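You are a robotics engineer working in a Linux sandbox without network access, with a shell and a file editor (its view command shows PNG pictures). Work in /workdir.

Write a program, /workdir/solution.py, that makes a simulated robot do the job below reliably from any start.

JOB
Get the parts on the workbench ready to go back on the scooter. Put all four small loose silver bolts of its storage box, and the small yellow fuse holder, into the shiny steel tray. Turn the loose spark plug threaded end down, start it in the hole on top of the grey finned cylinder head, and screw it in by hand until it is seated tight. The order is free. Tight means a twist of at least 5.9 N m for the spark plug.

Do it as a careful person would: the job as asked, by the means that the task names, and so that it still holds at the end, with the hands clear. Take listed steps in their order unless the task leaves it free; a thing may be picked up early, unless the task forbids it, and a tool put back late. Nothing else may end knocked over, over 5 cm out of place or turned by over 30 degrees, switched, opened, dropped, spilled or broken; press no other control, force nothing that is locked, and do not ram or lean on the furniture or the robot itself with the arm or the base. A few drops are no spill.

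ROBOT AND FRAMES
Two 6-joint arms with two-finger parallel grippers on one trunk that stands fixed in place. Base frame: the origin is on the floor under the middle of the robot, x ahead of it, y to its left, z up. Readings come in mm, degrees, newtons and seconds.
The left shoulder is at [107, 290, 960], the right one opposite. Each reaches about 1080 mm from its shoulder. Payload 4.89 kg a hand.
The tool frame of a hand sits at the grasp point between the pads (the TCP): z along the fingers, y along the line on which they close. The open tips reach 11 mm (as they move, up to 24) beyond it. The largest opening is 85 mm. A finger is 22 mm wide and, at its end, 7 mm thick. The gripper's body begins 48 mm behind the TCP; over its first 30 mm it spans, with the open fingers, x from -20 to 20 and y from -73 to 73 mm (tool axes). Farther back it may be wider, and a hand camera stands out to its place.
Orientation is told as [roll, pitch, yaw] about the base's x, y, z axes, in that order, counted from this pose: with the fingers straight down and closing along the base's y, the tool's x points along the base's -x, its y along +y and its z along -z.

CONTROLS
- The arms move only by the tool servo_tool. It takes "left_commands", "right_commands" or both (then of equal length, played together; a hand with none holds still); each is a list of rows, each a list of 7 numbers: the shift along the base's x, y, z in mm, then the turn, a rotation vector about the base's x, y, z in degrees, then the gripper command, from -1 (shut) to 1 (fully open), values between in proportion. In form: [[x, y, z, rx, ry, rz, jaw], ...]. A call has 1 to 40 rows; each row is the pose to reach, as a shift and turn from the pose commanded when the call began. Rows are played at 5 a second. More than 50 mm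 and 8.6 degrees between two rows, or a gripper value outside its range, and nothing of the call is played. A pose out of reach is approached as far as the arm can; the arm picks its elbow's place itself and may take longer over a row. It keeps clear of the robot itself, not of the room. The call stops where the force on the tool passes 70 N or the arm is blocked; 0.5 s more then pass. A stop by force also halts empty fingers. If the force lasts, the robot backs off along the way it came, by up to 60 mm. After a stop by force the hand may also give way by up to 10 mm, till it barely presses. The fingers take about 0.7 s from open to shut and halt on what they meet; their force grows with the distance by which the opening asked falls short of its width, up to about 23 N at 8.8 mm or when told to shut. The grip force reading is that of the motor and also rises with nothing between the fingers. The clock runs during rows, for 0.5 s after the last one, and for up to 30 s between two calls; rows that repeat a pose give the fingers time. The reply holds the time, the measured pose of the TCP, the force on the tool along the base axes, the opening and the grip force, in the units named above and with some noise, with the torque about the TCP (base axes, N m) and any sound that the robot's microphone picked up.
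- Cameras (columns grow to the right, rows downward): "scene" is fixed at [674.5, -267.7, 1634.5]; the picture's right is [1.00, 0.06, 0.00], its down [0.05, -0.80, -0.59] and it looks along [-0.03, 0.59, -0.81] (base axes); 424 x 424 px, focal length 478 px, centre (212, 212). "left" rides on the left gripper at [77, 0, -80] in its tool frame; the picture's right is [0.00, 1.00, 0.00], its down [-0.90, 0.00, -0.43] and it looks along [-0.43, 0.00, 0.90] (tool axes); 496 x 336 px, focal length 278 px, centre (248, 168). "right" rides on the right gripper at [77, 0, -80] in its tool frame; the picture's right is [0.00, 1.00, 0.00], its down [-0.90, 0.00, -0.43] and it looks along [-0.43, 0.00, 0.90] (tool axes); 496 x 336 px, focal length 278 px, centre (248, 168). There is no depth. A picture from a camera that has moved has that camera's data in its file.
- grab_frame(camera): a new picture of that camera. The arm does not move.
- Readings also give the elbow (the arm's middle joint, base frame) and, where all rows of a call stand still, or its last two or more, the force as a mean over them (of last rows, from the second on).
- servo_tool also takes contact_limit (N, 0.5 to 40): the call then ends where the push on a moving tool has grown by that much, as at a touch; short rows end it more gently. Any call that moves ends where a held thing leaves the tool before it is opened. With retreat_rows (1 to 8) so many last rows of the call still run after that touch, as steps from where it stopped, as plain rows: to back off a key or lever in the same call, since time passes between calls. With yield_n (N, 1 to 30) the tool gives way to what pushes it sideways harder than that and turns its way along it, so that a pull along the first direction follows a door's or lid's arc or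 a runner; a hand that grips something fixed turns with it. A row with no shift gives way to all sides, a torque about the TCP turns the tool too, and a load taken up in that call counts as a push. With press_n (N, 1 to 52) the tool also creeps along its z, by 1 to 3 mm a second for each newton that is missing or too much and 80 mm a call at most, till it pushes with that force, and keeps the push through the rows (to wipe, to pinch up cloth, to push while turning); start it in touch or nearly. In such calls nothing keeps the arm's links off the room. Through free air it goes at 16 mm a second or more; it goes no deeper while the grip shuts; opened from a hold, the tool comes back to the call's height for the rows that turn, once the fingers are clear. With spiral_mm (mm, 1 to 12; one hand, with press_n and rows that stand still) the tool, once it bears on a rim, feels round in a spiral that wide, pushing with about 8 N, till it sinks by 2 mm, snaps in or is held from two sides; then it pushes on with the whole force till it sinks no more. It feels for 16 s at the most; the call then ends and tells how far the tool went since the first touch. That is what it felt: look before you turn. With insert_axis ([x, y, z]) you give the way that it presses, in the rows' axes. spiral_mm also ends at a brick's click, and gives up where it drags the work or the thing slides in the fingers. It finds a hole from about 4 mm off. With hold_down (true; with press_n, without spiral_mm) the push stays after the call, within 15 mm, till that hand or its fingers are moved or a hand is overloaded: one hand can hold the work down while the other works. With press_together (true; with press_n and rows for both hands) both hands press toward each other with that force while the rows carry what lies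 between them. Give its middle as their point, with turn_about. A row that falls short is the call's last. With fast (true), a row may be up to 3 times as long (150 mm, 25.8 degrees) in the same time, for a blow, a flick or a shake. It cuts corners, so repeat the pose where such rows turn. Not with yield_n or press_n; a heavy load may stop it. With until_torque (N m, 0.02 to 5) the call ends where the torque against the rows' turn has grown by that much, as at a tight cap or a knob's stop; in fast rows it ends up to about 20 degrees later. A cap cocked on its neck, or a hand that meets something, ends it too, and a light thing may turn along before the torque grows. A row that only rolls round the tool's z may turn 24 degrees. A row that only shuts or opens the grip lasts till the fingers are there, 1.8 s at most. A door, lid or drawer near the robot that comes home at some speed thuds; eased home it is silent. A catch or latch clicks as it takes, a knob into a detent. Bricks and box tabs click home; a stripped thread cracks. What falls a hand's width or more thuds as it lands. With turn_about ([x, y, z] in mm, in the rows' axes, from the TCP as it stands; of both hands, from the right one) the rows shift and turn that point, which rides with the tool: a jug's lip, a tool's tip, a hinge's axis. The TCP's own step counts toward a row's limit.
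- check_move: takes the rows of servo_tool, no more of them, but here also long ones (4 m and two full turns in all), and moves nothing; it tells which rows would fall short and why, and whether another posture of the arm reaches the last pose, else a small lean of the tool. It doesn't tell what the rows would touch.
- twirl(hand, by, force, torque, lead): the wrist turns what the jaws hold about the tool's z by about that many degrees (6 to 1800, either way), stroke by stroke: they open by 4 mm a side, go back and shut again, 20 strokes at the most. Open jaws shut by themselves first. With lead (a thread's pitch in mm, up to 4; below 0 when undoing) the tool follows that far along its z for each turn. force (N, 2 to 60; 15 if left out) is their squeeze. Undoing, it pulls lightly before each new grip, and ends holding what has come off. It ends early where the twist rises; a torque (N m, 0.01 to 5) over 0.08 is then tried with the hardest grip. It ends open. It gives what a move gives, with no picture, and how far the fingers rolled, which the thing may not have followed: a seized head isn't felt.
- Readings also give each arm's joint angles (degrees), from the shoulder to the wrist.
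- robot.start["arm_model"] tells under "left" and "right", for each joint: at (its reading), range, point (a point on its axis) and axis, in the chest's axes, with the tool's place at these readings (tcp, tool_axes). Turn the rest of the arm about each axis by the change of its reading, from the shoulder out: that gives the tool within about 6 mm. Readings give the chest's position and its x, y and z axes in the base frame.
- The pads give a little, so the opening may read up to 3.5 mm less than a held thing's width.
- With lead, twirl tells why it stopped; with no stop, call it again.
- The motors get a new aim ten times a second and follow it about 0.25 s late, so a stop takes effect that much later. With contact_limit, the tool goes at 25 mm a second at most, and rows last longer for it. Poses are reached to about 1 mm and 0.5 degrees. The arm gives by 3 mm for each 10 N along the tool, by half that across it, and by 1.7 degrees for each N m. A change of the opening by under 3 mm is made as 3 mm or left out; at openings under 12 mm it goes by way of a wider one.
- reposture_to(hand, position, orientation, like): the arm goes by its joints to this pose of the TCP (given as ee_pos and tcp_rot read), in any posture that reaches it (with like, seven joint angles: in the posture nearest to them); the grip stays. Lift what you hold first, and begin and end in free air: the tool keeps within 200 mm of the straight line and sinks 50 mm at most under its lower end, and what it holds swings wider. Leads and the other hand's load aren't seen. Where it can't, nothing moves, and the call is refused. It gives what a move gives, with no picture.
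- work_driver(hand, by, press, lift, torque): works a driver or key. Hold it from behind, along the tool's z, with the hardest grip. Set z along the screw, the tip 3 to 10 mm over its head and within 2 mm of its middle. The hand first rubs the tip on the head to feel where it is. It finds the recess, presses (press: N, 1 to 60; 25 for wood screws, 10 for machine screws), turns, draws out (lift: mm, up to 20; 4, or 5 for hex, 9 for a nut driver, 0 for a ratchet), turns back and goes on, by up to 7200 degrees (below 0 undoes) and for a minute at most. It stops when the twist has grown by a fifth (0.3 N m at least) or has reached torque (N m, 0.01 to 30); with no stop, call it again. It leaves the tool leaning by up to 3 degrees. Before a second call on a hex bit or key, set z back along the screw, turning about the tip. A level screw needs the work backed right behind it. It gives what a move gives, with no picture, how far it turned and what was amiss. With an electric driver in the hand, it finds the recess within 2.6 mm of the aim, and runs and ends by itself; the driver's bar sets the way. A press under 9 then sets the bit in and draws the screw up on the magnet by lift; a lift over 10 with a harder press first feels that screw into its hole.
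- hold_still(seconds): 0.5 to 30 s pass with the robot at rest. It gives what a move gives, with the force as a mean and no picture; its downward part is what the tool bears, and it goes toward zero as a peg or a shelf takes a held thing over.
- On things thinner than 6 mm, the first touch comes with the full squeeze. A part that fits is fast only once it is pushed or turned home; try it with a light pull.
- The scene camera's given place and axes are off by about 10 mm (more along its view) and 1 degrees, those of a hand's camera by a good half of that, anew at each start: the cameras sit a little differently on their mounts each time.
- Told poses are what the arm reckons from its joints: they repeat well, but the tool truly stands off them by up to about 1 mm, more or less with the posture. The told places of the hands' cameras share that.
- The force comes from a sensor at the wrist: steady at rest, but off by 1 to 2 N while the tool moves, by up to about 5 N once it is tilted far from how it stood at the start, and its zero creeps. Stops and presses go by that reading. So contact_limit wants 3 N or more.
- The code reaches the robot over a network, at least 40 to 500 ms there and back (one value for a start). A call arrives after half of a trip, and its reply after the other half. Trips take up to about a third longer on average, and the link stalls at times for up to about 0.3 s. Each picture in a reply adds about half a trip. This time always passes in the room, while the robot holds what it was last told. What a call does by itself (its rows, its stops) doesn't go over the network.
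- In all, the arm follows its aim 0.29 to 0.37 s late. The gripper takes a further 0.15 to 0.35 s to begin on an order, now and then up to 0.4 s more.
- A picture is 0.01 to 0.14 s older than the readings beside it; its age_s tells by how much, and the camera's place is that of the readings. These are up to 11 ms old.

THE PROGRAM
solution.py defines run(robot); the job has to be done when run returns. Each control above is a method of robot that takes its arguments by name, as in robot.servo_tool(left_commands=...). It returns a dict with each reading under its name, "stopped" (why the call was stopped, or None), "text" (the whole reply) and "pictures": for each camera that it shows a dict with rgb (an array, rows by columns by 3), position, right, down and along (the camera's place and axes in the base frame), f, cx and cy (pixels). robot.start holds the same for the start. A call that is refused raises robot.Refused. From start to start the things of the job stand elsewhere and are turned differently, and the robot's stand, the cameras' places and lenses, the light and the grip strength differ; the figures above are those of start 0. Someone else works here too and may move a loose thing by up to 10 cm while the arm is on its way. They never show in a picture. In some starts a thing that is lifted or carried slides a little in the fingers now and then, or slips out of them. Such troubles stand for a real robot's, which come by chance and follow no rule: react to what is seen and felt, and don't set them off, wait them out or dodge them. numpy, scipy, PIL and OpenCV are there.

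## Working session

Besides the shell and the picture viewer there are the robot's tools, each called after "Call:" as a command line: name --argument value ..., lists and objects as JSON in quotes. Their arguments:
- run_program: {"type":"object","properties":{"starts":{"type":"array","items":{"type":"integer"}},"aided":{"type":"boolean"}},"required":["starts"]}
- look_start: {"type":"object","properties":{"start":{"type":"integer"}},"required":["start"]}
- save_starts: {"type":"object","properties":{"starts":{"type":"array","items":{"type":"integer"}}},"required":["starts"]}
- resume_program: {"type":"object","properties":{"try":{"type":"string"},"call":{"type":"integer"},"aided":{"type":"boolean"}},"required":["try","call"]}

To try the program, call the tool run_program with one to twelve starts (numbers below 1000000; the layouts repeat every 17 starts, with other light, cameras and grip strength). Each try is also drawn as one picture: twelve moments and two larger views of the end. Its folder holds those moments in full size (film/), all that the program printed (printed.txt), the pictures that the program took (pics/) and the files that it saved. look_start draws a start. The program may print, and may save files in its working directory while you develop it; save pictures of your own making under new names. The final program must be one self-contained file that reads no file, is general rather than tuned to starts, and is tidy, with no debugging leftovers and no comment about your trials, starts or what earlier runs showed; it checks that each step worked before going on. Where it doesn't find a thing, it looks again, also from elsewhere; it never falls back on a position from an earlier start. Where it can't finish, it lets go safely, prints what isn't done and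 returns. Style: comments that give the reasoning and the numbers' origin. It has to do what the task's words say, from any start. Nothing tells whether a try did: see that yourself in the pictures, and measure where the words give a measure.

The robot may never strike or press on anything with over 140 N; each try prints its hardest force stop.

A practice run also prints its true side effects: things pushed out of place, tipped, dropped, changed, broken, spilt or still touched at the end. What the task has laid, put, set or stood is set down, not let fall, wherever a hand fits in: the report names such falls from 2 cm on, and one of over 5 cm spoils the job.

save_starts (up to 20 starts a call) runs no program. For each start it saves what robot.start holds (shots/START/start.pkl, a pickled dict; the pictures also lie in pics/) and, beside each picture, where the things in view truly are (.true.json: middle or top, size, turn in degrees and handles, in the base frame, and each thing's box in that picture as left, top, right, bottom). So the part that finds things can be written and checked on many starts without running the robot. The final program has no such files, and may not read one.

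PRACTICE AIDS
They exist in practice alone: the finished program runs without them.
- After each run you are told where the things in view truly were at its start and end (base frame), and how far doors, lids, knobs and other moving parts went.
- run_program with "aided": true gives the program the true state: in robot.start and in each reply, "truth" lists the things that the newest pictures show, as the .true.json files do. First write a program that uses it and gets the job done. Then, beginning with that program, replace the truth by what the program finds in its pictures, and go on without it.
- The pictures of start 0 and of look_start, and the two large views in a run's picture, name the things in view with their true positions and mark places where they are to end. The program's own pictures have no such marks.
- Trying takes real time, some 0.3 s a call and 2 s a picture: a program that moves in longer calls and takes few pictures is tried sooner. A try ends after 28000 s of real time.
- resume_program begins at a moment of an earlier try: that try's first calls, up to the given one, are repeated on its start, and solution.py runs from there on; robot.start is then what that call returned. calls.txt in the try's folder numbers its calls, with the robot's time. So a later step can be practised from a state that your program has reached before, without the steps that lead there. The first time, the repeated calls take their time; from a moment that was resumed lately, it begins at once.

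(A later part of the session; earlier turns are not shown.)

```bash
cd /workdir; cat src/e_work.py src/i_job.py
```

```text
from d_room import *
from itertools import product

CAMERA, SIGHT = np.array([77.0, 0.0, -80.0]), unit([-0.43, 0.0, 0.90])      # a hand camera's place and axis in tool axes
SHAPES = {"tray": TRAY, "spanner": SPANNER, "fuse": FUSE, "plug": PLUG}
# The least score at which a shape counts as seen. A long T-wrench looks much like the spanner.
SURE = {"head": 0.7, "tray": 0.7, "spanner": 0.9, "fuse": 0.7, "plug": 0.9}

# One way to do something: what speaks against it (in mm of room), the arm, the fingers' opening and the tool's poses.
Option = namedtuple("Option", "cost arm opening poses")


class Workplace:
    """The two arms, of which one works while the other is parked, and what is known of the bench."""

    # The left camera's stations for a survey: x, y, the tool's yaw, and the angle by which the view slants forward.
    # They show each spot in reach three times or so; the turned ones show how high things are and the camera's errors.
    STATIONS = ((420, 430, 0, 8), (210, 200, 0, 25), (420, 130, 0, 8), (540, 130, 0, 25), (620, 260, -75, 25), (690, 150, 0, 28),
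                (730, 430, 0, 28), (560, 430, 0, 25), (660, 400, 70, 25), (780, 330, 150, 5), (620, 60, 90, 20))

    def __init__(self, robot):
        self.robot = robot
        self.arms = [Arm(robot, "left"), Arm(robot, "right")]
        self.cameras = {arm: Camera() for arm in self.arms}
        self.chest = robot.start["chest position"][2]
        self.arm = self.room = self.bench = self.marks = None
        self.origin = None              # the pose at which the load was taken up
        self.fixed = {}                 # the head and what stands on it, by kind
        self.sought = dict(SHAPES)      # the loose things, but for those that are where they are to end
        self.missed = {}                # by kind, where a close look has just found nothing
        self.surveys = 0

    def see(self):
        arm = self.arm
        arm.rest()                                              # a picture is older than the readings beside it
        picture = self.robot.grab_frame(camera=arm.side)["pictures"][arm.side]
        return View(picture, self.cameras[arm], arm.width)

    def park(self, arm):
        """Beside the robot, over shoulder height and out of the other arm's way."""
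        self.arm, pose = arm, ([350, np.copysign(480, arm.chain.base[1]), self.chest + 190], TOOL_DOWN)
        arm.go(*pose) if self.room is None else self.travel(*pose)
        self.arm = None

    def use(self, arm):
        if self.arm not in (None, arm):
            self.park(self.arm)
        self.arm = arm

    def nearest(self, *points):
        """The arms, first the one that has less far to reach."""
        return sorted(self.arms, key=lambda arm: max(np.linalg.norm((p - arm.chain.base)[:2]) for p in points))

    def near(self, points):
        """Whether an arm can take a thing there, with its fingers leaning out."""
        return np.min([np.linalg.norm((points - arm.chain.base)[..., :2], axis=-1) for arm in self.arms], axis=0) < 1030

    def sweep(self):
        """Pictures of all that the arms reach, from 240 mm over the shoulders; each new sweep takes them from elsewhere."""
        views, shift = [], min(self.surveys, 1) * 50 * heading(140 * self.surveys)
        for arm in sorted(self.arms, key=lambda arm: arm is not self.arm):
            self.use(arm)
            self.park(arm)
            self.use(arm)
            arm.opening, sign = 85, np.sign(arm.chain.base[1])
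            for x, y, yaw, slant in self.STATIONS:
                R = attitude(sign * yaw, (slant - 25.5) * heading(sign * yaw))
                p = [x, sign * y, self.chest + 240] + shift - R @ CAMERA
                if arm.reaches((p, R)):
                    arm.go(p, R, within=np.inf)                 # any place near the station will do
                    views.append(self.see())
        self.surveys += 1
        return views

    def survey(self):
        """Looks over the whole bench and enters in a new room what it finds."""
        if self.room is None:
            for arm in self.arms:
                self.park(arm)
        views = self.sweep()
        if self.bench is None:
            for camera in self.cameras.values():
                camera.learn_wood([view for view in views if view.camera is camera])
            self.bench, self.marks = calibrate(views, rough_level(views, self.chest - np.arange(60, 340, 10)))
        room = self.room = Room(views, self.bench, self.marks)
        corners = room.xy[(room.insets > 0) & (np.linalg.norm(room.xy, axis=-1) < 1150)]
        middle, half = at((corners.min(axis=0) + corners.max(axis=0)) / 2, self.bench), np.ptp(corners, axis=0) / 2 + 15
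        if "head" not in self.fixed:                            # it is bolted down, and the plug will hide its hole
            hole = find(views, HOLE, middle, half, room.on_top)
            if hole.score > SURE["head"]:
                self.fixed["head"] = hole._replace(yaw=find(views, BOARD, at(hole.point, self.bench), 6).yaw)
        for kind, found in self.fixed.items():
            room.put(kind, found)
        small = lambda points: room.vacant(points) & self.near(points)
        for kind, shape in self.sought.items():
            # Other things may chance to look like this one, so the place of such a miss is left out once.
            missed, fits = self.missed.pop(kind, np.zeros(3)), room.on_top if shape.radius > 60 else small
            found = find(views, shape, middle, half,
                         lambda points: fits(points) & (np.linalg.norm(points - missed, axis=-1) > 20))
            if found.score > SURE[kind]:
                room.put(kind, found)
        for bolt in find_bolts(views, self.bench + 9, room.inset):
            # The farther from the tray, the more likely a grey spot is the tip of some tool.
            score = bolt.score - sum(np.linalg.norm(bolt.point - tray.point) for tray in room.all("tray")) / 2500
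            if score > 0.6 and small(bolt.point):
                room.put("bolt", bolt._replace(score=score))

    def known(self, kind):
        """The surest thing of this kind in the room."""
        if not self.room.all(kind):
            raise Trouble(f"no {kind} is to be seen")
        return max(self.room.all(kind), key=lambda found: found.score)

    def fix(self, kind, point):
        """Notes a thing that stands on the head, or with None that it is gone."""
        self.room.take(self.fixed.pop(kind, None))
        if point is not None:
            self.fixed[kind] = Found(1, point, 0)
            self.room.put(kind, self.fixed[kind])

    def choose(self, options, enough=10, least=-6):
        """The best option within reach; its arm is then in use. Room counts up to enough; the map is good to about 6 mm."""
        rated = []
        for option in options:
            hand = hand_points(option.opening)
            room = min(self.room.clearance(p + hand @ R.T) for p, R in option.poses)
            if room >= least:
                rated.append((option.cost - min(room, enough), option))
        for _, option in sorted(rated, key=lambda r: r[0]):
            if option.arm.reaches(*option.poses):
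                self.use(option.arm)
                if not option.arm.hindered(*option.poses):
                    return option
        return None

    def travel(self, p, R):
        """Up, across and down, as low as is clear: what slips out then does not fall far."""
        arm, goal = self.arm, (np.asarray(p, float), R)
        points = np.vstack([hand_points(arm.opening), hand_points(arm.width)] + ([] if arm.load is None else [arm.load]))
        overs, beside = ((25, 5), 12) if arm.load is None else ((6,), 8)
        q = arm.chain.route(arm.q, (arm.p, arm.R), goal, step=100)[1]
        ends = [] if q is None else [(pose, arm.chain.ceiling(qk, *pose)) for qk, pose in ((arm.q, (arm.p, arm.R)), (q, goal))]
        best, most = None, -6
        for over, z in product(overs if ends else (), np.arange(min(arm.p[2], p[2]), self.bench + 420, 10)):
            # Where the arm is too stretched or folded to rise any farther, it eases by as much as it has yet to rise.
            (up, out), (down, back) = [[(at(pk, np.clip(z, pk[2], top)) + rise * (UP + arm.chain.easing(pk)), Rk)
                                        for rise in (0, max(z - top, 0))] for (pk, Rk), top in ends]
            poses = arm.path([up, out, back, down, goal], step=15)
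            if poses:
                swept = np.array([pk + points @ Rk.T for leg in poses[1:4] for pk, Rk in leg]) - over * UP
                room = self.room.clearance(swept) if swept[..., 2].min() > self.bench + 8 else -np.inf
                if room > most:
                    best, most = [up, out, back, down, goal], room
                if room > beside:
                    break
        if best is None:
            raise Trouble(f"the {arm.side} arm has no clear way to {np.round(p)}")
        for pose in best:
            if np.linalg.norm(pose[0] - arm.p) > 1 or np.linalg.norm(rotvec(pose[1] @ arm.R.T)) > 0.5:
                arm.go(*pose)

    def look(self, point, distance, yaw):
        """A picture with the point in its middle, taken with the fingers open and about at this yaw."""
        arm, outward = self.arm, unit(at(point - self.arm.chain.base, 0))
        options = []
        for farther, lean, off in product((0, 50, 100), (0, 20, 35, -20), (0, 30, -30, 70, -70, 120, -120, 180)):
            R = attitude(yaw + off, lean * outward)
            p = point - R @ ((distance + farther) * SIGHT + CAMERA)
            options.append(Option(farther / 20 + abs(lean) / 10 + abs(off) / 30, arm, 85, [(p - 25 * UP, R), (p, R)]))
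        option = self.choose(options, enough=15, least=12)
        if option is None:
            raise Trouble(f"the {arm.side} arm finds no place to look at {np.round(point)}")
        self.travel(*option.poses[-1])
        if arm.width < 80:
            arm.grip(85)
        return self.see()

    def examine(self, kind, guess):
        """Finds a thing from close by, also if someone has moved it by up to 10 cm, and enters it anew."""
        arm, room = self.arm, self.room
        near, last = 200 if kind in ("bolt", "fuse", "plug") else 300, guess
        outward = bearing(guess.point - arm.chain.base)
        yaw = outward if guess.yaw is None else outward + wrap(guess.yaw - outward, 180)
        room.take(guess)
        for distance, off in (near, 0), (near + 120, 0), (near, 90), (near, -90), (near, 0):
            room.put(kind, last)
            try:
                view = self.look(last.point, distance, yaw + off)
            finally:
                room.take(last)
            if kind == "bolt":
                spots = grey_spots(Chart([view], Patch(last.point, 135, 0.6)), room.inset)
                # One that lies where another is known to lie is that other one.
                bolts = [spot for spot in spots if room.vacant(spot.point)
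                         and all(np.linalg.norm(spot.point - other.point) > 8 for other in room.all(kind))]
                found = min(bolts, key=lambda b: np.linalg.norm(b.point - last.point), default=None)
            else:
                found = find([view], SHAPES[kind], last.point - SHAPES[kind].height * UP, 115)
                found = found if found.score > SURE[kind] else None
            if found and distance == near and np.linalg.norm(found.point - last.point) < 25:
                room.put(kind, found)
                return found
            last = found or last
        self.missed[kind] = guess.point
        raise Trouble(f"the {kind} is not to be seen near {np.round(guess.point)}")

    def pick(self, option, widths, load, deeper=0):
        """Closes the fingers at the option's pose; load is the points of the thing, in the base frame.

        The lower finger of a rolled hand rises as it closes, so the hand may then go deeper by so many mm.
        """
        self.use(option.arm)
        arm, (p, R) = option.arm, option.poses[0]
        arm.opening = option.opening
        self.travel(p + 28 * UP, R)
        arm.go(p + 28 * UP, R, within=0.6)
        if arm.feel(p, R, step=4) and arm.p[2] > p[2] + 3:
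            arm.go(p + 40 * UP, R)
            raise Trouble(f"the fingers met something {arm.p[2] - p[2]:.0f} mm over {np.round(p)}")
        if deeper:
            arm.grip(widths[1])
            arm.feel(p + deeper * R[:, 2], R, step=1)
        width = arm.grip(0)
        if not widths[0] < width < widths[1]:
            arm.grip(option.opening)
            arm.go(p + 40 * UP, R)
            raise Trouble(f"the fingers closed to {width:.0f} mm at {np.round(p)}")
        arm.load, self.origin = (load - arm.p) @ arm.R, (arm.p, arm.R)
        # Something may overhang the thing, as the head's ports do: then it is first drawn out sideways.
        points = arm.p + 3 * UP + np.vstack([hand_points(width), arm.load]) @ arm.R.T
        shifts = [np.zeros(3)] + [18 * heading(angle) for angle in range(0, 360, 30)]
        shift = max(shifts, key=lambda shift: min(self.room.clearance(points + shift), 5))
        if shift.any():
            arm.go(arm.p + 3 * UP, R)
            arm.go(arm.p + shift, R)

    def set_down(self, p, R, early=6):
        """Lowers the load till it touches, at p or up to early mm higher, and lets go; tells whether it did."""
        arm = self.arm
        self.travel(p + 22 * UP, R)
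        touched = arm.feel(p + 8 * UP, R, step=4) or arm.feel(p - 6 * UP, R)
        if not touched or arm.p[2] > p[2] + early:
            arm.go(p + 30 * UP, R)
            return False
        arm.go(arm.p + 1.5 * UP, R)                             # takes the push off, or the thing springs out
        arm.load = None
        arm.grip(arm.width + 13)
        arm.go(arm.p + 45 * UP, R)
        return True

    def let_go(self):
        """After a trouble: what the hand still holds goes back to where it lay, or else down onto what is there."""
        arm = self.arm
        if arm is None or arm.opening:
            return
        if arm.load is None:
            arm.grip(arm.width + 13)                            # shut on the screwed-in plug, or on nothing after a slip
            return
        p, R = self.origin
        try:
            if self.set_down(p, R, early=22):
                return
        except Trouble as trouble:
            print(f"While laying down: {trouble}")
        if arm.load is not None:
            arm.load = None
            arm.play([[0, 0, z, 0, 0, 0] for z in np.linspace(0, p[2] - 10 - arm.p[2], 40)], contact_limit=4)
            arm.grip(arm.width + 13)
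            arm.play([[0, 0, 45, 0, 0, 0]])


def persist(work, step, *arguments, tries=5):
    """Does a step. After a trouble the hand lets go, the bench is looked over anew and the step is begun again."""
    for attempt in range(1, tries + 1):
        try:
            if attempt > 1:
                work.survey()
            return step(work, *arguments)
        except Trouble as trouble:
            print(f"Trouble: {trouble}")
            work.let_go()
            if attempt == tries:
                raise
from h_spanner import *


def fit_plug(work):
    """Starts the plug, screws it down with the fingers and tightens it. Returns what is not done."""
    undone, last = "the plug is not started in its hole", None
    try:
        hole = persist(work, start_plug)
        undone = "the plug is not screwed down"
        last = Tightening(*persist(work, run_down, hole, tries=2))
        undone = "the plug is not tight"
        persist(work, last.advance)
    except Trouble:
        return ["the spanner is not back in its place" if last and last.twist >= TIGHT else undone]
    print(f"The plug is tight with {last.twist:.1f} N m; the last degrees were turned with the plug spanner.")
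    return []


def stand_clear(work):
    if work.arm:
        work.park(work.arm)
    return []


def run(robot):
    work, undone = Workplace(robot), []
    # The plug comes first: should it slip out over the tray, it knocks no parts out of that.
    for aim, step in ("fitting the plug", fit_plug), ("filling the tray", tidy_up), ("clearing the hands", stand_clear):
        try:
            if work.room is None:
                work.survey()
            undone += step(work)
        except Trouble as trouble:
            undone.append(f"{aim}, as {trouble}")
            work.let_go()
    print("Not done: " + "; ".join(undone) if undone else "The job is done.")
```

```bash
cd /workdir; cat src/g_plug.py
```

```text
from f_parts import *
from functools import partial

# The plug, measured from its threaded end: thread to 19 mm, hexagon to 30.5, ceramic to 58, terminal to 66.
PLUG_LENGTH, THREAD_LENGTH, PITCH = 66, 19, 1.0
PLUG_OUTLINE = block((-33, 33), (-8, 8), (0, 16), 9)
# The thread takes from 1.5 mm off, so spots 2 mm apart leave no gap. The first axis is the one that is less well known.
SPOTS = [(0, 0), (2, 0), (-2, 0), (1, 1.8), (-1, -1.8), (-1, 1.8), (1, -1.8), (4, 0), (-4, 0)]


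# How a rod sits in the fingers: its axes (the first runs toward its foot) and its foot, both in tool axes.
Hold = namedtuple("Hold", "axes foot")
SLIDE = 18                              # room that is left for an upright rod to slide down in the fingers


def as_held(work, axes, foot):
    """The hold on a rod that lay so when it was gripped. The pads have centred it."""
    p, R = work.origin
    return Hold(R.T @ axes, (foot - p) @ R * [1, 0, 1])


def upright(hold, point, yaw):
    """The pose that stands the rod with its foot on the point, the fingers leaning toward yaw."""
    R = turn((yaw + 180) * UP) @ turn([0, 90, 0]) @ hold.axes.T
    return point - R @ hold.foot, R


def yaw_of(hold, R):
    """The yaw of an upright pose."""
    return bearing((R @ hold.axes)[:, 1]) + 90


def rearing(work, hold, lying, yaw):
    """Poses that raise the held rod from a lying pose onto its foot and turn it to about this yaw, each as low as is clear.

    The bench lets the fingers take a lying rod only some 6 mm deep. Upright, it can slide in them without coming out.
    """
    arm, (p, R), axis, options = work.arm, lying, hold.axes[:, 0], []
    hand, pitch = hand_points(arm.width), unit(np.cross(UP, R @ axis)) * np.degrees(np.arccos(-R[2] @ axis))
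    for off, rows in product((0, 40, -40, 80, -80), (12, 6, 0)):
        # Twelve rows would raise it without any turn about the upright; after so many of them the hand goes the straight way.
        tilts = [(p + 5 * k * UP, turn(pitch * k / 12) @ R) for k in range(1, rows + 1)]
        legs = arm.path([lying, *tilts, (p + 80 * UP, upright(hold, p, yaw + off)[1])])
        poses, z, cost = [], p[2], abs(off)
        for k, (_, Rk) in enumerate(tilts + legs[-1] if legs else ()):
            erect = max(-Rk[2] @ axis, 0)
            points = np.vstack([hand, arm.load, arm.load + SLIDE * erect ** 2 * axis]) @ Rk.T
            z = max(z, work.bench + 4 - points[:, 2].min())
            while work.room.clearance(at(p, z - 3) + points) < min(2 * k - 4, 4) and z < work.bench + 400:
                z += 5
            poses.append((at(p, z), Rk))
            cost += 3 + (z - p[2]) * (1 - erect ** 2) / 2       # how long it takes, and how far the rod may fall while aslant
        # The hand rises ahead of a turn that needs much more height.
        poses = [(at(p, max(q[2], later[2] - 15)), Rk) for (q, Rk), (later, _) in zip(poses, poses[1:] + poses[-1:])]
        if poses:
            options.append(Option(cost, arm, arm.width, [lying] + poses))
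    option = work.choose(options, enough=0)
    return option.poses if option else [lying]


def stand_up(work, hold, pose):
    """Carries the rod that has just been taken, upright, to the pose."""
    arm = work.arm
    *via, last = rearing(work, hold, (arm.p, arm.R), yaw_of(hold, pose[1]))
    arm.go(*last, via=via)
    arm.load = np.vstack([arm.load, arm.load + SLIDE * hold.axes[:, 0]])
    work.travel(*pose)


def locate_hole(work):
    """Views from three sides cancel what is left of the camera's errors."""
    guess = work.known("head").point
    work.use(work.nearest(guess)[0])
    outward = bearing(guess - work.arm.chain.base)
    hole, miss = sight_hole([work.look(guess, 180, outward + off) for off in (120, 0, -120)], guess)
    if miss > 3 or abs(hole[2] - guess[2]) > 8:
        raise Trouble("the views of the hole do not agree")
    return at(hole, guess[2])


def slanted_grips(work, plug, hole):
    """The ceramic between fingers that lean 45 degrees toward the thread: a quarter turn of the wrist then stands the plug up."""
    along = heading(plug.yaw)
    R = attitude(plug.yaw + 180, 45 * along)
    # The axis is 8 mm high; 3 mm more keep the lower corner of the fingers off the bench.
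    p = at(plug.point, work.bench + 11) - 11 * along - 20 * R[:, 2]
    for arm in work.arms:
        outward = bearing(hole - arm.chain.base)
        poses = [(p, R), (p + 120 * UP, R), (hole + 80 * UP, attitude(outward, 45 * heading(outward)))]
        yield Option(np.linalg.norm(hole - arm.chain.base) / 100, arm, 30, poses)


def lay_plug_out(work, plug, hole):
    """Takes the plug from above and lays it on a free stretch of the bench, where the slanted grip works."""
    room, arm = work.room, work.nearest(plug.point, hole)[0]
    hexagon = plug._replace(point=plug.point + 8 * heading(plug.yaw))
    grip = work.choose(grips(arm, hexagon, work.bench, (36, 28), (0,)))
    if grip is None:
        raise Trouble("the fingers have no room at the plug")
    (p, R), options = grip.poses[0], []
    for place, off in product(room.patch.points()[::10, ::10][room.insets[::10, ::10] > 60], (-40, 40)):
        yaw = bearing(place - arm.chain.base) + off
        spin = turn((yaw - plug.yaw) * UP)
        slanted = next(o for o in slanted_grips(work, Found(1, place, yaw), hole) if o.arm is arm)
        poses = [(place + spin @ (p - at(plug.point, work.bench)), spin @ R)] + slanted.poses[:2]
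        options.append(Option(np.linalg.norm(place - plug.point) / 10, arm, 36, poses))
    # The plug's ends stand out 30 mm beyond the fingers.
    place = work.choose(options, enough=45, least=35)
    if place is None:
        raise Trouble("the bench has no free place for the plug")
    work.pick(grip, (9, 21), at(plug.point, work.bench) + PLUG_OUTLINE @ turn(plug.yaw * UP).T)
    q, S = place.poses[0]
    if not work.set_down(q, S):
        raise Trouble("the plug does not come to lie")
    spin = S @ R.T
    laid = Found(1, q + spin @ (plug.point - p), plug.yaw + bearing(spin[:, 0]))
    room.put("plug", laid)
    return laid


def start_thread(work, hole, hold):
    """Sets the held plug on the hole and turns it, spot after spot, till a light pull finds it fast."""
    arm = work.arm
    outward, twist = bearing(hole - arm.chain.base), 40
    stand, foot = partial(upright, hold), hold.foot
    clear = SLIDE + 7
    poses = lambda yaw: [stand(hole + clear * UP, yaw + twist / 2), stand(hole, yaw + twist / 2), stand(hole, yaw - twist / 2)]
    option = work.choose(Option(abs(off) / 15, arm, 30, poses(outward + off)) for off in range(-90, 91, 15))
    if option is None:
        raise Trouble("the hand has no room at the hole")
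    yaw = yaw_of(hold, option.poses[0][1])
    stand_up(work, hold, option.poses[0])
    for along, across in SPOTS:
        spot = hole + along * heading(yaw) + across * heading(yaw + 90)
        arm.go(*stand(spot + clear * UP, yaw), within=0.4)
        arm.rest()
        free = arm.force[2]
        if not arm.feel(*stand(spot - 6 * UP, yaw), step=1.5):
            break
        clear = (arm.p + arm.R @ foot - hole)[2] + 8            # the touch tells how far the plug has slid
        arm.play([[0, 0, -2.5, 0, 0, 0]] * 3)
        arm.play([[0, 0, 0, 0, 0, -min(angle, twist)] for angle in range(5, twist + 11, 5)], turn_about=(arm.R @ foot).tolist())
        low = (arm.p + arm.R @ foot)[2]
        # The arm gives way, so it is raised bit by bit, till either the plug comes up or it pulls back.
        for _ in range(6):
            arm.play([[0, 0, 3, 0, 0, 0]] * 3)
            if arm.force[2] < free - 4.5:
                return True
            if (arm.p + arm.R @ foot)[2] > low + 3:
                break
    arm.go(*option.poses[0])
    return False


def start_plug(work):
    """Takes the plug from the bench, starts it in its hole and lets go. Returns the hole's place."""
    plug, hole = work.known("plug"), locate_hole(work)
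    for _ in range(3):
        plug = work.examine("plug", plug)
        work.room.take(plug)
        option = work.choose(slanted_grips(work, plug, hole), least=2)
        if option:
            break
        plug = lay_plug_out(work, plug, hole)
    else:
        raise Trouble("the plug lies where it cannot be taken")
    arm, axes = option.arm, turn(plug.yaw * UP)
    work.pick(option, (8, 13), at(plug.point, work.bench) + PLUG_OUTLINE @ axes.T)
    if not start_thread(work, hole, as_held(work, axes, at(plug.point, work.bench + 8) + 33 * axes[:, 0])):
        raise Trouble("the plug's thread does not take")
    arm.load = None
    arm.play([[0, 0, -3, 0, 0, 0]])                             # takes the pull off
    arm.grip(32)
    del work.sought["plug"]
    work.fix("standing plug", hole)
    arm.go(arm.p - 45 * arm.R[:, 2], arm.R)
    return hole


def plug_top(arm, centre, R):
    """The height of the plug's terminal, felt with the shut fingers."""
    above = centre + (PLUG_LENGTH + tip_length(0) + 8) * UP
    arm.go(above, R)
    arm.grip(0)
    if not arm.feel(above - (THREAD_LENGTH + 14) * UP, R):
        raise Trouble("the plug does not stand in its hole")
    top = arm.p[2] - tip_length(0)
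    arm.go(above, R)
    arm.grip(28)
    return top


def roll(arm, angle, **options):
    """Turns the upright tool about its axis, in the longest rows that are allowed for that."""
    n = int(np.ceil(abs(angle) / 23.5))
    return arm.play([[0, 0, 0, 0, 0, angle * k / n] for k in range(1, n + 1)], **options)


def find_corners(arm):
    """Turns the shut fingers on, over the seated hexagon, whose corners force them 2 mm apart every 60 degrees.

    Returns the direction of two of these corners, or None if the plug turns along.
    """
    yaws, widths = [], []
    for _ in range(12):
        roll(arm, -5)
        yaws.append(np.radians(yaw_and_lean(arm.R)[0]))
        widths.append(arm.width)
    waves = np.column_stack([np.cos(6 * np.array(yaws)), np.sin(6 * np.array(yaws)), np.ones(len(yaws))])
    fit = np.linalg.lstsq(waves, widths, rcond=None)[0]
    if np.hypot(*fit[:2]) < 0.7 or np.std(waves @ fit - widths) > 0.35:
        return None
    return bearing(fit) / 6 + 90                                # the fingers close across the tool's yaw


def run_down(work, hole):
    """Screws the started plug in with the fingers till it sits. Returns its axis and the direction of two of its corners."""
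    arm, centre, stroke = work.nearest(hole)[0], hole.copy(), 300
    work.use(arm)
    outward = bearing(hole - arm.chain.base)
    work.travel(hole + 115 * UP, attitude(outward))
    # The wrist's last joint goes 175 degrees to either side, so the strokes are laid evenly about its middle.
    first = outward - arm.q[5] * np.sign(arm.chain.forward(arm.q)[3][5, 2]) + stroke / 2
    R = attitude(first)
    for _ in range(4):
        depth = hole[2] + PLUG_LENGTH - plug_top(arm, centre, R)
        for _ in range(12):
            # The tips are 3.5 mm over the hexagon's lower edge: that keeps them off the boss when the plug is down.
            arm.go(at(centre, hole[2] - min(depth, THREAD_LENGTH) + 22.5 + tip_length(16)), R, within=1.5)
            if not 14 < arm.grip(0) < 20:
                raise Trouble(f"the fingers closed to {arm.width:.0f} mm on the plug's hexagon")
            # The plug has pushed the hand onto its axis, in the direction in which the fingers close.
            centre += arm.R[:, 1] * ((arm.p - centre) @ arm.R[:, 1]) * [1, 1, 0]
            # The free thread takes 0.08 N m; the weakest grip slips over the corners at about 0.25.
            seated = roll(arm, -stroke, until_torque=0.17)
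            centre += arm.R[:, 1] * ((arm.p - centre) @ arm.R[:, 1]) * [1, 1, 0]
            turned = (first - yaw_and_lean(arm.R)[0] + 20) % 360 - 20
            depth += PITCH * turned / 360
            arm.grip(28)
            roll(arm, turned)
            if seated:
                arm.grip(0)
                corners = find_corners(arm)
                arm.grip(28)
                if corners is not None:
                    depth = hole[2] + PLUG_LENGTH - plug_top(arm, centre, R)
                    if depth < THREAD_LENGTH - 4:
                        raise Trouble(f"the plug binds {depth:.0f} mm down its thread of {THREAD_LENGTH}")
                    work.fix("standing plug", None)
                    work.fix("seated plug", centre)
                    return centre, corners
    raise Trouble("the plug turns but does not come to its seat")
```

```bash
cd /workdir; cat t_tip.py; cat mkrooms.py; cat mend.py; python mend.py 054; ls runs | tail -14; ls runs/054_start409 runs/054_start409/film
```

```text
from mkrooms import *
import time
np.set_printoptions(precision=0,suppress=True,linewidth=220)
def put(work,arm,p,R,w,load):
    arm.q=arm.chain.route(arm.q,(arm.p,arm.R),(p,R))[1]; arm.p,arm.R,arm.width=p,R,w; arm.load=(load-p)@R; work.origin=p,R
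for f in sorted(glob.glob('rooms/*.pkl')):
    run=f[6:-4]; work=load(run); hole=work.known('head').point
    sp=work.known('spanner'); work.fix('seated plug',hole); work.room.take(sp)
    o=work.choose(shaft_grips(work,sp,sp,work.arms,TO_RAISE)); arm=o.arm; p,R=o.poses[0]; p=p+2*R[:,2]
    axes,mid=lying(work,sp); put(work,arm,p,R,11.6,mid+SPANNER_OUTLINE@axes.T)
    hold=as_held(work,axes,mid+MOUTH*axes[:,0])
    points = arm.p + 3 * UP + np.vstack([hand_points(11.6), arm.load]) @ arm.R.T
    shift = max([np.zeros(3)] + [18 * heading(angle) for angle in range(0, 360, 30)], key=lambda shift: min(work.room.clearance(points + shift), 5))
    print(run,'L',int(run.split('start')[1])%17,arm.side,'shift(own axes)',shift@axes,'clear %.0f'%work.room.clearance(points),'inset of mouth %.0f'%work.room.inset(mid+MOUTH*axes[:,0]),'roll %.0f'%np.degrees(np.arcsin(R[2,1])))
    axis=hold.axes[:,0]; pitch=unit(np.cross(UP,R@axis))*np.degrees(np.arccos(-R[2]@axis)); hand=hand_points(12); mouth=p+R@hold.foot
    for off in (0,20,-20):
        T=[turn(off*k/12*UP)@turn(pitch*k/12)@R for k in range(1,13)]
        P=[(at(mouth-Rk@hold.foot,work.bench+3-(np.vstack([hand,arm.load])@Rk[2]).min()),Rk) for Rk in T]
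        ok=arm.path(P) is not None
        q=arm.q
        for pose in P:
            q=arm.chain.follow(q,[pose],slack=60) if q is not None else None
        print('   off',off,ok,q,'hand',np.array([work.room.clearance(q+hand@S.T) for q,S in P]).min().round(),'load',np.array([work.room.clearance(q+arm.load@S.T) for q,S in P]))
from rp import *
from i_job import *
import sys,os
class Fake:
    class Refused(Exception): pass
    def __init__(s,start): s.start=start
    def check_move(s,**k): return {'text':'ok'}
def load(run):
    start,room,bench,fixed=pickle.load(open(f'/workdir/rooms/{run}.pkl','rb'))
    work=Workplace(Fake(start)); work.room,work.bench,work.fixed=room,bench,fixed; work.use=lambda arm:setattr(work,'arm',arm); return work
if __name__=='__main__':
    os.makedirs('rooms',exist_ok=True)
    for run in sys.argv[1:]:
        start=records(run)[0][2]; start={k:v for k,v in start.items() if k!='pictures'}
        work=Workplace(Fake(start)); restore(work,run); work.room.ways=None
        pickle.dump((start,work.room,work.bench,work.fixed),open(f'rooms/{run}.pkl','wb')); print(run,flush=True)
# For each try: the last scene frame, and the last hand picture that shows the head after the plug was tightened.
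import json,glob,sys,re,numpy as np
from PIL import Image,ImageDraw
runs=sorted(glob.glob(f'runs/{sys.argv[1]}_start*'))
M=Image.new('RGB',(424*4,424*3))
for i,r in enumerate(runs):
    f=sorted(glob.glob(r+'/film/*.png'))[-1]
    im=Image.open(f).convert('RGB').resize((424,424)); ImageDraw.Draw(im).text((4,4),r.split('/')[-1],fill='yellow')
    M.paste(im,(424*(i%4),424*(i//4)))
M.save('v/mend.png')
052_start307
053_start307
054_start408
054_start409
054_start410
054_start411
054_start412
054_start413
054_start414
054_start415
054_start416
054_start417
054_start418
054_start419
runs/054_start409:
calls.txt
film
film.png
pics
printed.txt
solution.py

runs/054_start409/film:
00_0s.png
01_34s.png
02_69s.png
03_106s.png
04_190s.png
05_278s.png
06_390s.png
07_540s.png
08_743s.png
09_874s.png
10_1025s.png
11_1170s.png
```

View /workdir/v/mend.png

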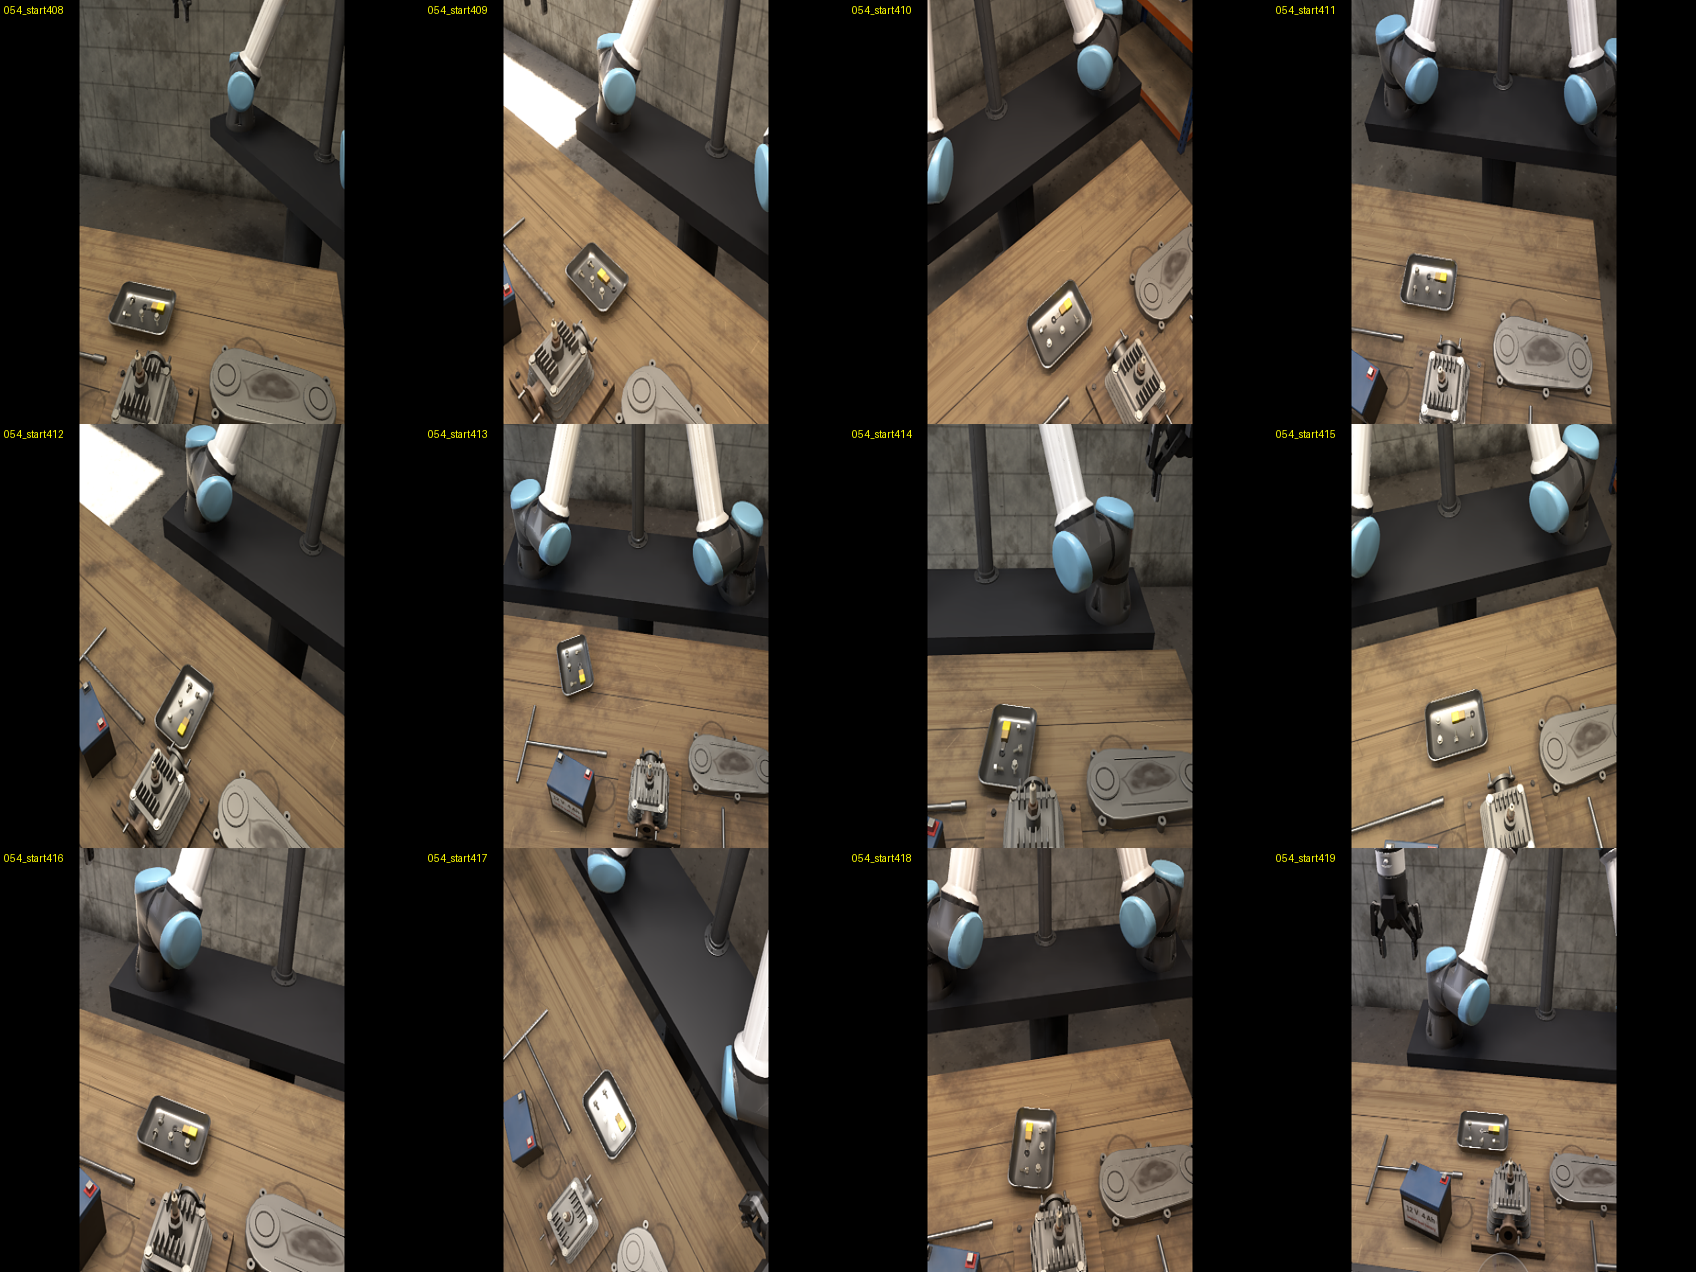

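```bash
cd /workdir; ls rooms; timeout 500 python t_tip.py 2>&1 | tail -90
```

```text
049_start83.pkl
049_start84.pkl
049_start85.pkl
049_start86.pkl
049_start87.pkl
049_start88.pkl
049_start89.pkl
050_start100.pkl
050_start101.pkl
050_start102.pkl
050_start103.pkl
050_start104.pkl
050_start105.pkl
050_start95.pkl
049_start83 L 15 left shift(own axes) [18.  0. -1.] clear 3 inset of mouth 62 roll 15
   off 0 False [ -41.   52.   61.   67.   35. -141.] hand 42.0 load [ 3.  4.  4.  7. 15. 25. 46. 63. 58. 55. 52. 50.]
   off 20 True [ -43.   41.   87.  111.   25. -110.] hand 40.0 load [ 2. -6. -4.  9. 23. 37. 46. 41. 40. 40. 44. 54.]
   off -20 False [ -37.   70.   23.   36.   48. -157.] hand 48.0 load [ 8. 10. 14. 20. 25. 29. 43. 58. 73. 71. 65. 57.]
049_start84 L 16 left shift(own axes) [18.  0. -1.] clear -4 inset of mouth 58 roll 15
   off 0 True [ -20.   40.   92.  120.   24. -103.] hand 40.0 load [-4. -4.  3.  7. 15. 30. 45. 60. 57. 55. 52. 50.]
   off 20 True [-19.  42. 106. 178.  28. -55.] hand 37.0 load [-6. -6.  2.  3. 21. 43. 45. 40. 40. 40. 44. 54.]
   off -20 True [ -18.   49.   67.   73.   33. -137.] hand 46.0 load [ 5.  8. 11. 17. 24. 30. 39. 51. 64. 70. 64. 56.]
049_start85 L 0 left shift(own axes) [17.  5. -1.] clear 2 inset of mouth 60 roll 15
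   off 0 True [-55.  36. 109. 154.  24. -79.] hand 40.0 load [ 2.  2.  3.  8. 14. 27. 48. 61. 57. 52. 49. 47.]
   off 20 True [-52.  40. 116. 202.  35. -39.] hand 38.0 load [-6. -8. -4.  4. 18. 40. 46. 40. 39. 40. 43. 51.]
   off -20 True [ -54.   39.   89.   97.   28. -124.] hand 44.0 load [ 5.  9. 15. 20. 22. 29. 44. 63. 75. 70. 61. 53.]
049_start86 L 1 left shift(own axes) [18.  0. -1.] clear 4 inset of mouth 58 roll 15
   off 0 True [ -29.   49.   70.   89.   27. -123.] hand 43.0 load [ 4.  4.  4.  9. 15. 28. 42. 54. 58. 55. 51. 50.]
   off 20 True [-30.  44.  92. 147.  24. -78.] hand 40.0 load [ 2. -4. -4. 11. 21. 33. 45. 41. 40. 40. 44. 54.]
   off -20 False [ -27.   64.   35.   49.   39. -147.] hand 48.0 load [ 8. 11. 15. 20. 25. 31. 39. 49. 64. 72. 65. 56.]
049_start87 L 2 left shift(own axes) [18.  0. -1.] clear 2 inset of mouth 62 roll 15
   off 0 True [ -22.   46.   79.  108.   25. -109.] hand 40.0 load [ 2.  2.  5.  9. 15. 25. 46. 60. 56. 52. 50. 47.]
   off 20 True [-22.  45.  95. 167.  27. -61.] hand 38.0 load [-6. -4. -6.  4. 20. 37. 43. 41. 40. 40. 44. 52.]
   off -20 False [ -20.   58.   48.   61.   34. -140.] hand 46.0 load [ 4.  9. 14. 17. 22. 30. 43. 80. 78. 72. 63. 57.]
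049_start88 L 3 left shift(own axes) [18.  0. -1.] clear 2 inset of mouth 58 roll 15
   off 0 True [-17.  52.  71. 116.  24. -97.] hand 40.0 load [ 2.  2.  3.  7. 16. 29. 47. 63. 58. 56. 54. 50.]
   off 20 True [-16.  51.  86. 172.  29. -51.] hand 37.0 load [-8. -6.  2.  4. 26. 42. 45. 42. 40. 42. 46. 56.]
   off -20 False [ -16.   65.   35.   61.   31. -135.] hand 46.0 load [ 4. 10. 14. 16. 21. 30. 39. 51. 66. 72. 66. 58.]
049_start89 L 4 left shift(own axes) [18.  0. -1.] clear 2 inset of mouth 62 roll 15
   off 0 True [ -22.   46.   79.  108.   25. -109.] hand 40.0 load [ 2.  2.  3.  7. 15. 25. 46. 62. 58. 55. 51. 46.]
   off 20 True [-22.  45.  95. 167.  27. -61.] hand 37.0 load [-8. -6. -4.  7. 20. 37. 43. 41. 40. 40. 44. 54.]
   off -20 False [ -20.   58.   48.   62.   34. -140.] hand 46.0 load [ 4. 10. 14. 16. 21. 28. 43. 80. 78. 71. 65. 56.]
049_start90 L 5 left shift(own axes) [18.  0. -1.] clear 2 inset of mouth 58 roll 15
   off 0 True [ -35.   45.   75.   82.   31. -132.] hand 40.0 load [ 2.  2.  5.  9. 16. 24. 34. 49. 58. 55. 52. 50.]
   off 20 True [-36.  39.  98. 134.  24. -93.] hand 38.0 load [-6. -4.  2.  5. 12. 27. 44. 40. 40. 40. 46. 57.]
   off -20 False [ -32.   59.   46.   50.   43. -152.] hand 46.0 load [ 4. 10. 14. 17. 22. 30. 40. 47. 57. 68. 64. 57.]
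050_start100 L 15 left shift(own axes) [18.  0. -1.] clear 4 inset of mouth 62 roll 15
   off 0 False [ -41.   52.   61.   67.   35. -141.] hand 43.0 load [ 4.  4.  5.  9. 18. 28. 49. 63. 58. 56. 52. 46.]
   off 20 True [ -43.   42.   88.  111.   25. -109.] hand 40.0 load [-4. -4. -4.  9. 22. 40. 44. 41. 40. 41. 44. 54.]
   off -20 False [ -37.   70.   24.   36.   48. -157.] hand 49.0 load [ 5. 11. 15. 20. 24. 31. 45. 55. 72. 72. 65. 58.]
050_start101 L 16 left shift(own axes) [18.  0. -1.] clear -4 inset of mouth 58 roll 15
   off 0 True [ -20.   40.   92.  120.   24. -103.] hand 40.0 load [-4.  2.  3.  9. 15. 24. 40. 55. 56. 53. 50. 50.]
   off 20 True [-19.  42. 105. 178.  28. -56.] hand 37.0 load [-6. -6. -4.  3. 18. 33. 44. 41. 40. 42. 46. 54.]
   off -20 True [ -18.   49.   66.   73.   33. -138.] hand 46.0 load [ 3.  8. 10. 15. 21. 30. 39. 49. 59. 72. 63. 58.]
050_start102 L 0 left shift(own axes) [17. -4. -1.] clear 3 inset of mouth 60 roll 15
   off 0 True [-55.  36. 108. 156.  24. -78.] hand 42.0 load [ 3.  3.  3.  4. 16. 28. 48. 59. 55. 52. 49. 47.]
   off 20 True [-52.  40. 116. 202.  35. -38.] hand 37.0 load [-4. -8. -4.  4. 20. 39. 44. 41. 40. 41. 45. 53.]
   off -20 True [ -54.   39.   89.   98.   27. -123.] hand 43.0 load [ 7. 11. 15. 20. 24. 27. 42. 63. 75. 70. 64. 57.]
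050_start103 L 1 left shift(own axes) [18.  0. -1.] clear 2 inset of mouth 62 roll 15
   off 0 True [ -29.   49.   70.   89.   28. -123.] hand 43.0 load [ 2.  2.  5.  9. 15. 25. 35. 48. 58. 54. 52. 50.]
   off 20 True [-30.  44.  93. 147.  24. -78.] hand 38.0 load [-4. -4. -4.  7. 12. 25. 43. 42. 40. 43. 46. 54.]
   off -20 False [ -27.   64.   36.   49.   39. -148.] hand 46.0 load [ 8. 10. 16. 20. 25. 30. 42. 47. 60. 68. 64. 56.]
050_start104 L 2 left shift(own axes) [18.  0. -1.] clear 4 inset of mouth 58 roll 15
   off 0 True [ -22.   46.   79.  108.   25. -109.] hand 46.0 load [ 4.  4.  5.  9. 16. 27. 46. 63. 58. 54. 51. 50.]
   off 20 True [-22.  45.  96. 167.  27. -61.] hand 40.0 load [ 2. -4.  2.  5. 14. 39. 46. 42. 40. 42. 46. 54.]
   off -20 False [ -20.   58.   49.   62.   34. -140.] hand 49.0 load [ 8. 11. 18. 21. 27. 31. 45. 78. 81. 74. 64. 56.]
050_start105 L 3 left shift(own axes) [18.  0. -1.] clear 2 inset of mouth 62 roll 15
   off 0 True [-17.  52.  71. 117.  24. -97.] hand 40.0 load [ 2. -4.  3.  7. 16. 27. 48. 62. 57. 53. 51. 50.]
   off 20 True [-16.  51.  85. 172.  30. -51.] hand 36.0 load [-6. -6. -4.  5. 26. 40. 45. 41. 40. 42. 46. 54.]
   off -20 False [ -16.   66.   35.   60.   31. -134.] hand 43.0 load [ 5.  8. 13. 17. 22. 30. 42. 51. 69. 73. 64. 56.]
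050_start95 L 10 left shift(own axes) [18.  0. -1.] clear 2 inset of mouth 58 roll 15
   off 0 True [-17.  52.  71. 116.  24. -97.] hand 50.0 load [ 2.  2.  3.  7. 13. 37. 57. 60. 57. 54. 51. 50.]
   off 20 True [-16.  51.  85. 172.  29. -51.] hand 48.0 load [-6. -4. -4.  3. 21. 49. 45. 43. 42. 42. 46. 54.]
   off -20 False [ -16.   66.   35.   60.   31. -135.] hand 53.0 load [ 4.  9. 14. 17. 22. 41. 52. 64. 76. 73. 64. 55.]
```

View /workdir/start0/pics/000_scene.png

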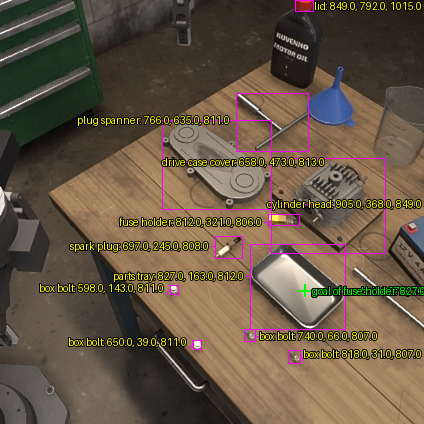

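```bash
cd /workdir; for s in 409 414; do cat runs/054_start$s/printed.txt; done; cat runs/052_start307/printed.txt; cat runs/051_start205/printed.txt; grep -n "left the tool" runs/054_start409/calls.txt runs/054_start414/calls.txt | cut -c1-300; head -c 1500 runs/054_start409/calls.txt
```

```text
Trouble: it slipped out of the left hand at [ 822.  333. 1114.]
The plug is tight with 7.5 N m; the last degrees were turned with the plug spanner.
With the fuse: the fingers closed to 0 mm at [517. 249. 826.]
The job is done.
Trouble: it slipped out of the left hand at [735. 450. 903.]
The plug is tight with 7.5 N m; the last degrees were turned with the plug spanner.
With the bolt: the fingers closed to 0 mm at [234. 231. 828.]
The job is done.
Trouble: it slipped out of the left hand at [ 769.  174. 1075.]
Trouble: the spanner lies where it cannot be taken
Trouble: the spanner lies where it cannot be taken
Trouble: the spanner lies where it cannot be taken
Trouble: the spanner lies where it cannot be taken
With the bolt: the fingers closed to 0 mm at [420. -28. 826.]
Not done: the plug is not tight
Trouble: it slipped out of the left hand at [823. 340. 898.]
Trouble: it slipped out of the left hand at [ 870.  334. 1022.]
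Trouble: the spanner lies where it cannot be taken
The plug is tight with 7.4 N m; the last degrees were turned with the plug spanner.
The job is done.
1 2.0 s servo_tool
2 5.1 s servo_tool
3 6.2 s servo_tool
4 8.8 s servo_tool
5 10.2 s hold_still
6 10.5 s grab_frame
7 13.9 s servo_tool
8 15.3 s hold_still
9 15.6 s grab_frame
10 18.7 s servo_tool
11 20.1 s hold_still
12 20.4 s grab_frame
13 22.6 s servo_tool
14 23.9 s hold_still
15 24.3 s grab_frame
16 27.4 s servo_tool
17 28.8 s hold_still
18 29.1 s grab_frame
19 32.2 s servo_tool
20 33.6 s hold_still
21 34.0 s grab_frame
22 37.3 s servo_tool
23 38.7 s hold_still
24 39.0 s grab_frame
25 41.1 s servo_tool
26 42.5 s hold_still
27 42.8 s grab_frame
28 46.6 s servo_tool
29 48.0 s hold_still
30 48.3 s grab_frame
31 52.0 s servo_tool
32 53.4 s hold_still
33 53.7 s grab_frame
34 57.0 s servo_tool
35 58.4 s hold_still
36 58.7 s grab_frame
37 62.3 s servo_tool
38 63.4 s servo_tool
39 65.1 s servo_tool
40 66.5 s hold_still
41 66.8 s grab_frame
42 69.4 s servo_tool
43 70.7 s hold_still
44 71.1 s grab_frame
45 73.3 s servo_tool
46 74.7 s hold_still
47 75.0 s grab_frame
48 76.9 s servo_tool
49 78.3 s hold_still
50 78.6 s grab_frame
51 81.8 s servo_tool
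52 83.1 s hold_still
53 83.5 s grab_frame
54 86.6 s servo_tool
55 87.9 s hold_still
56 88.4 s grab_frame
57 91.1 s servo_tool
58 92.4 s hold_still
59 92.8 s grab_frame
60 95.6 s servo_tool
61 96.9 s hold_still
62 97.2 s grab_frame
63 101.0 s servo_tool
64 102.4 s hold_still
65 102.7 s grab_frame
66 106.5 s servo_tool
67 107.8 s hold_still
68 108.2 s grab_frame
69 111.3 s servo_tool
70 112.7 s hold_still
71 113.0 s grab_frame
72 146.5 s se
```

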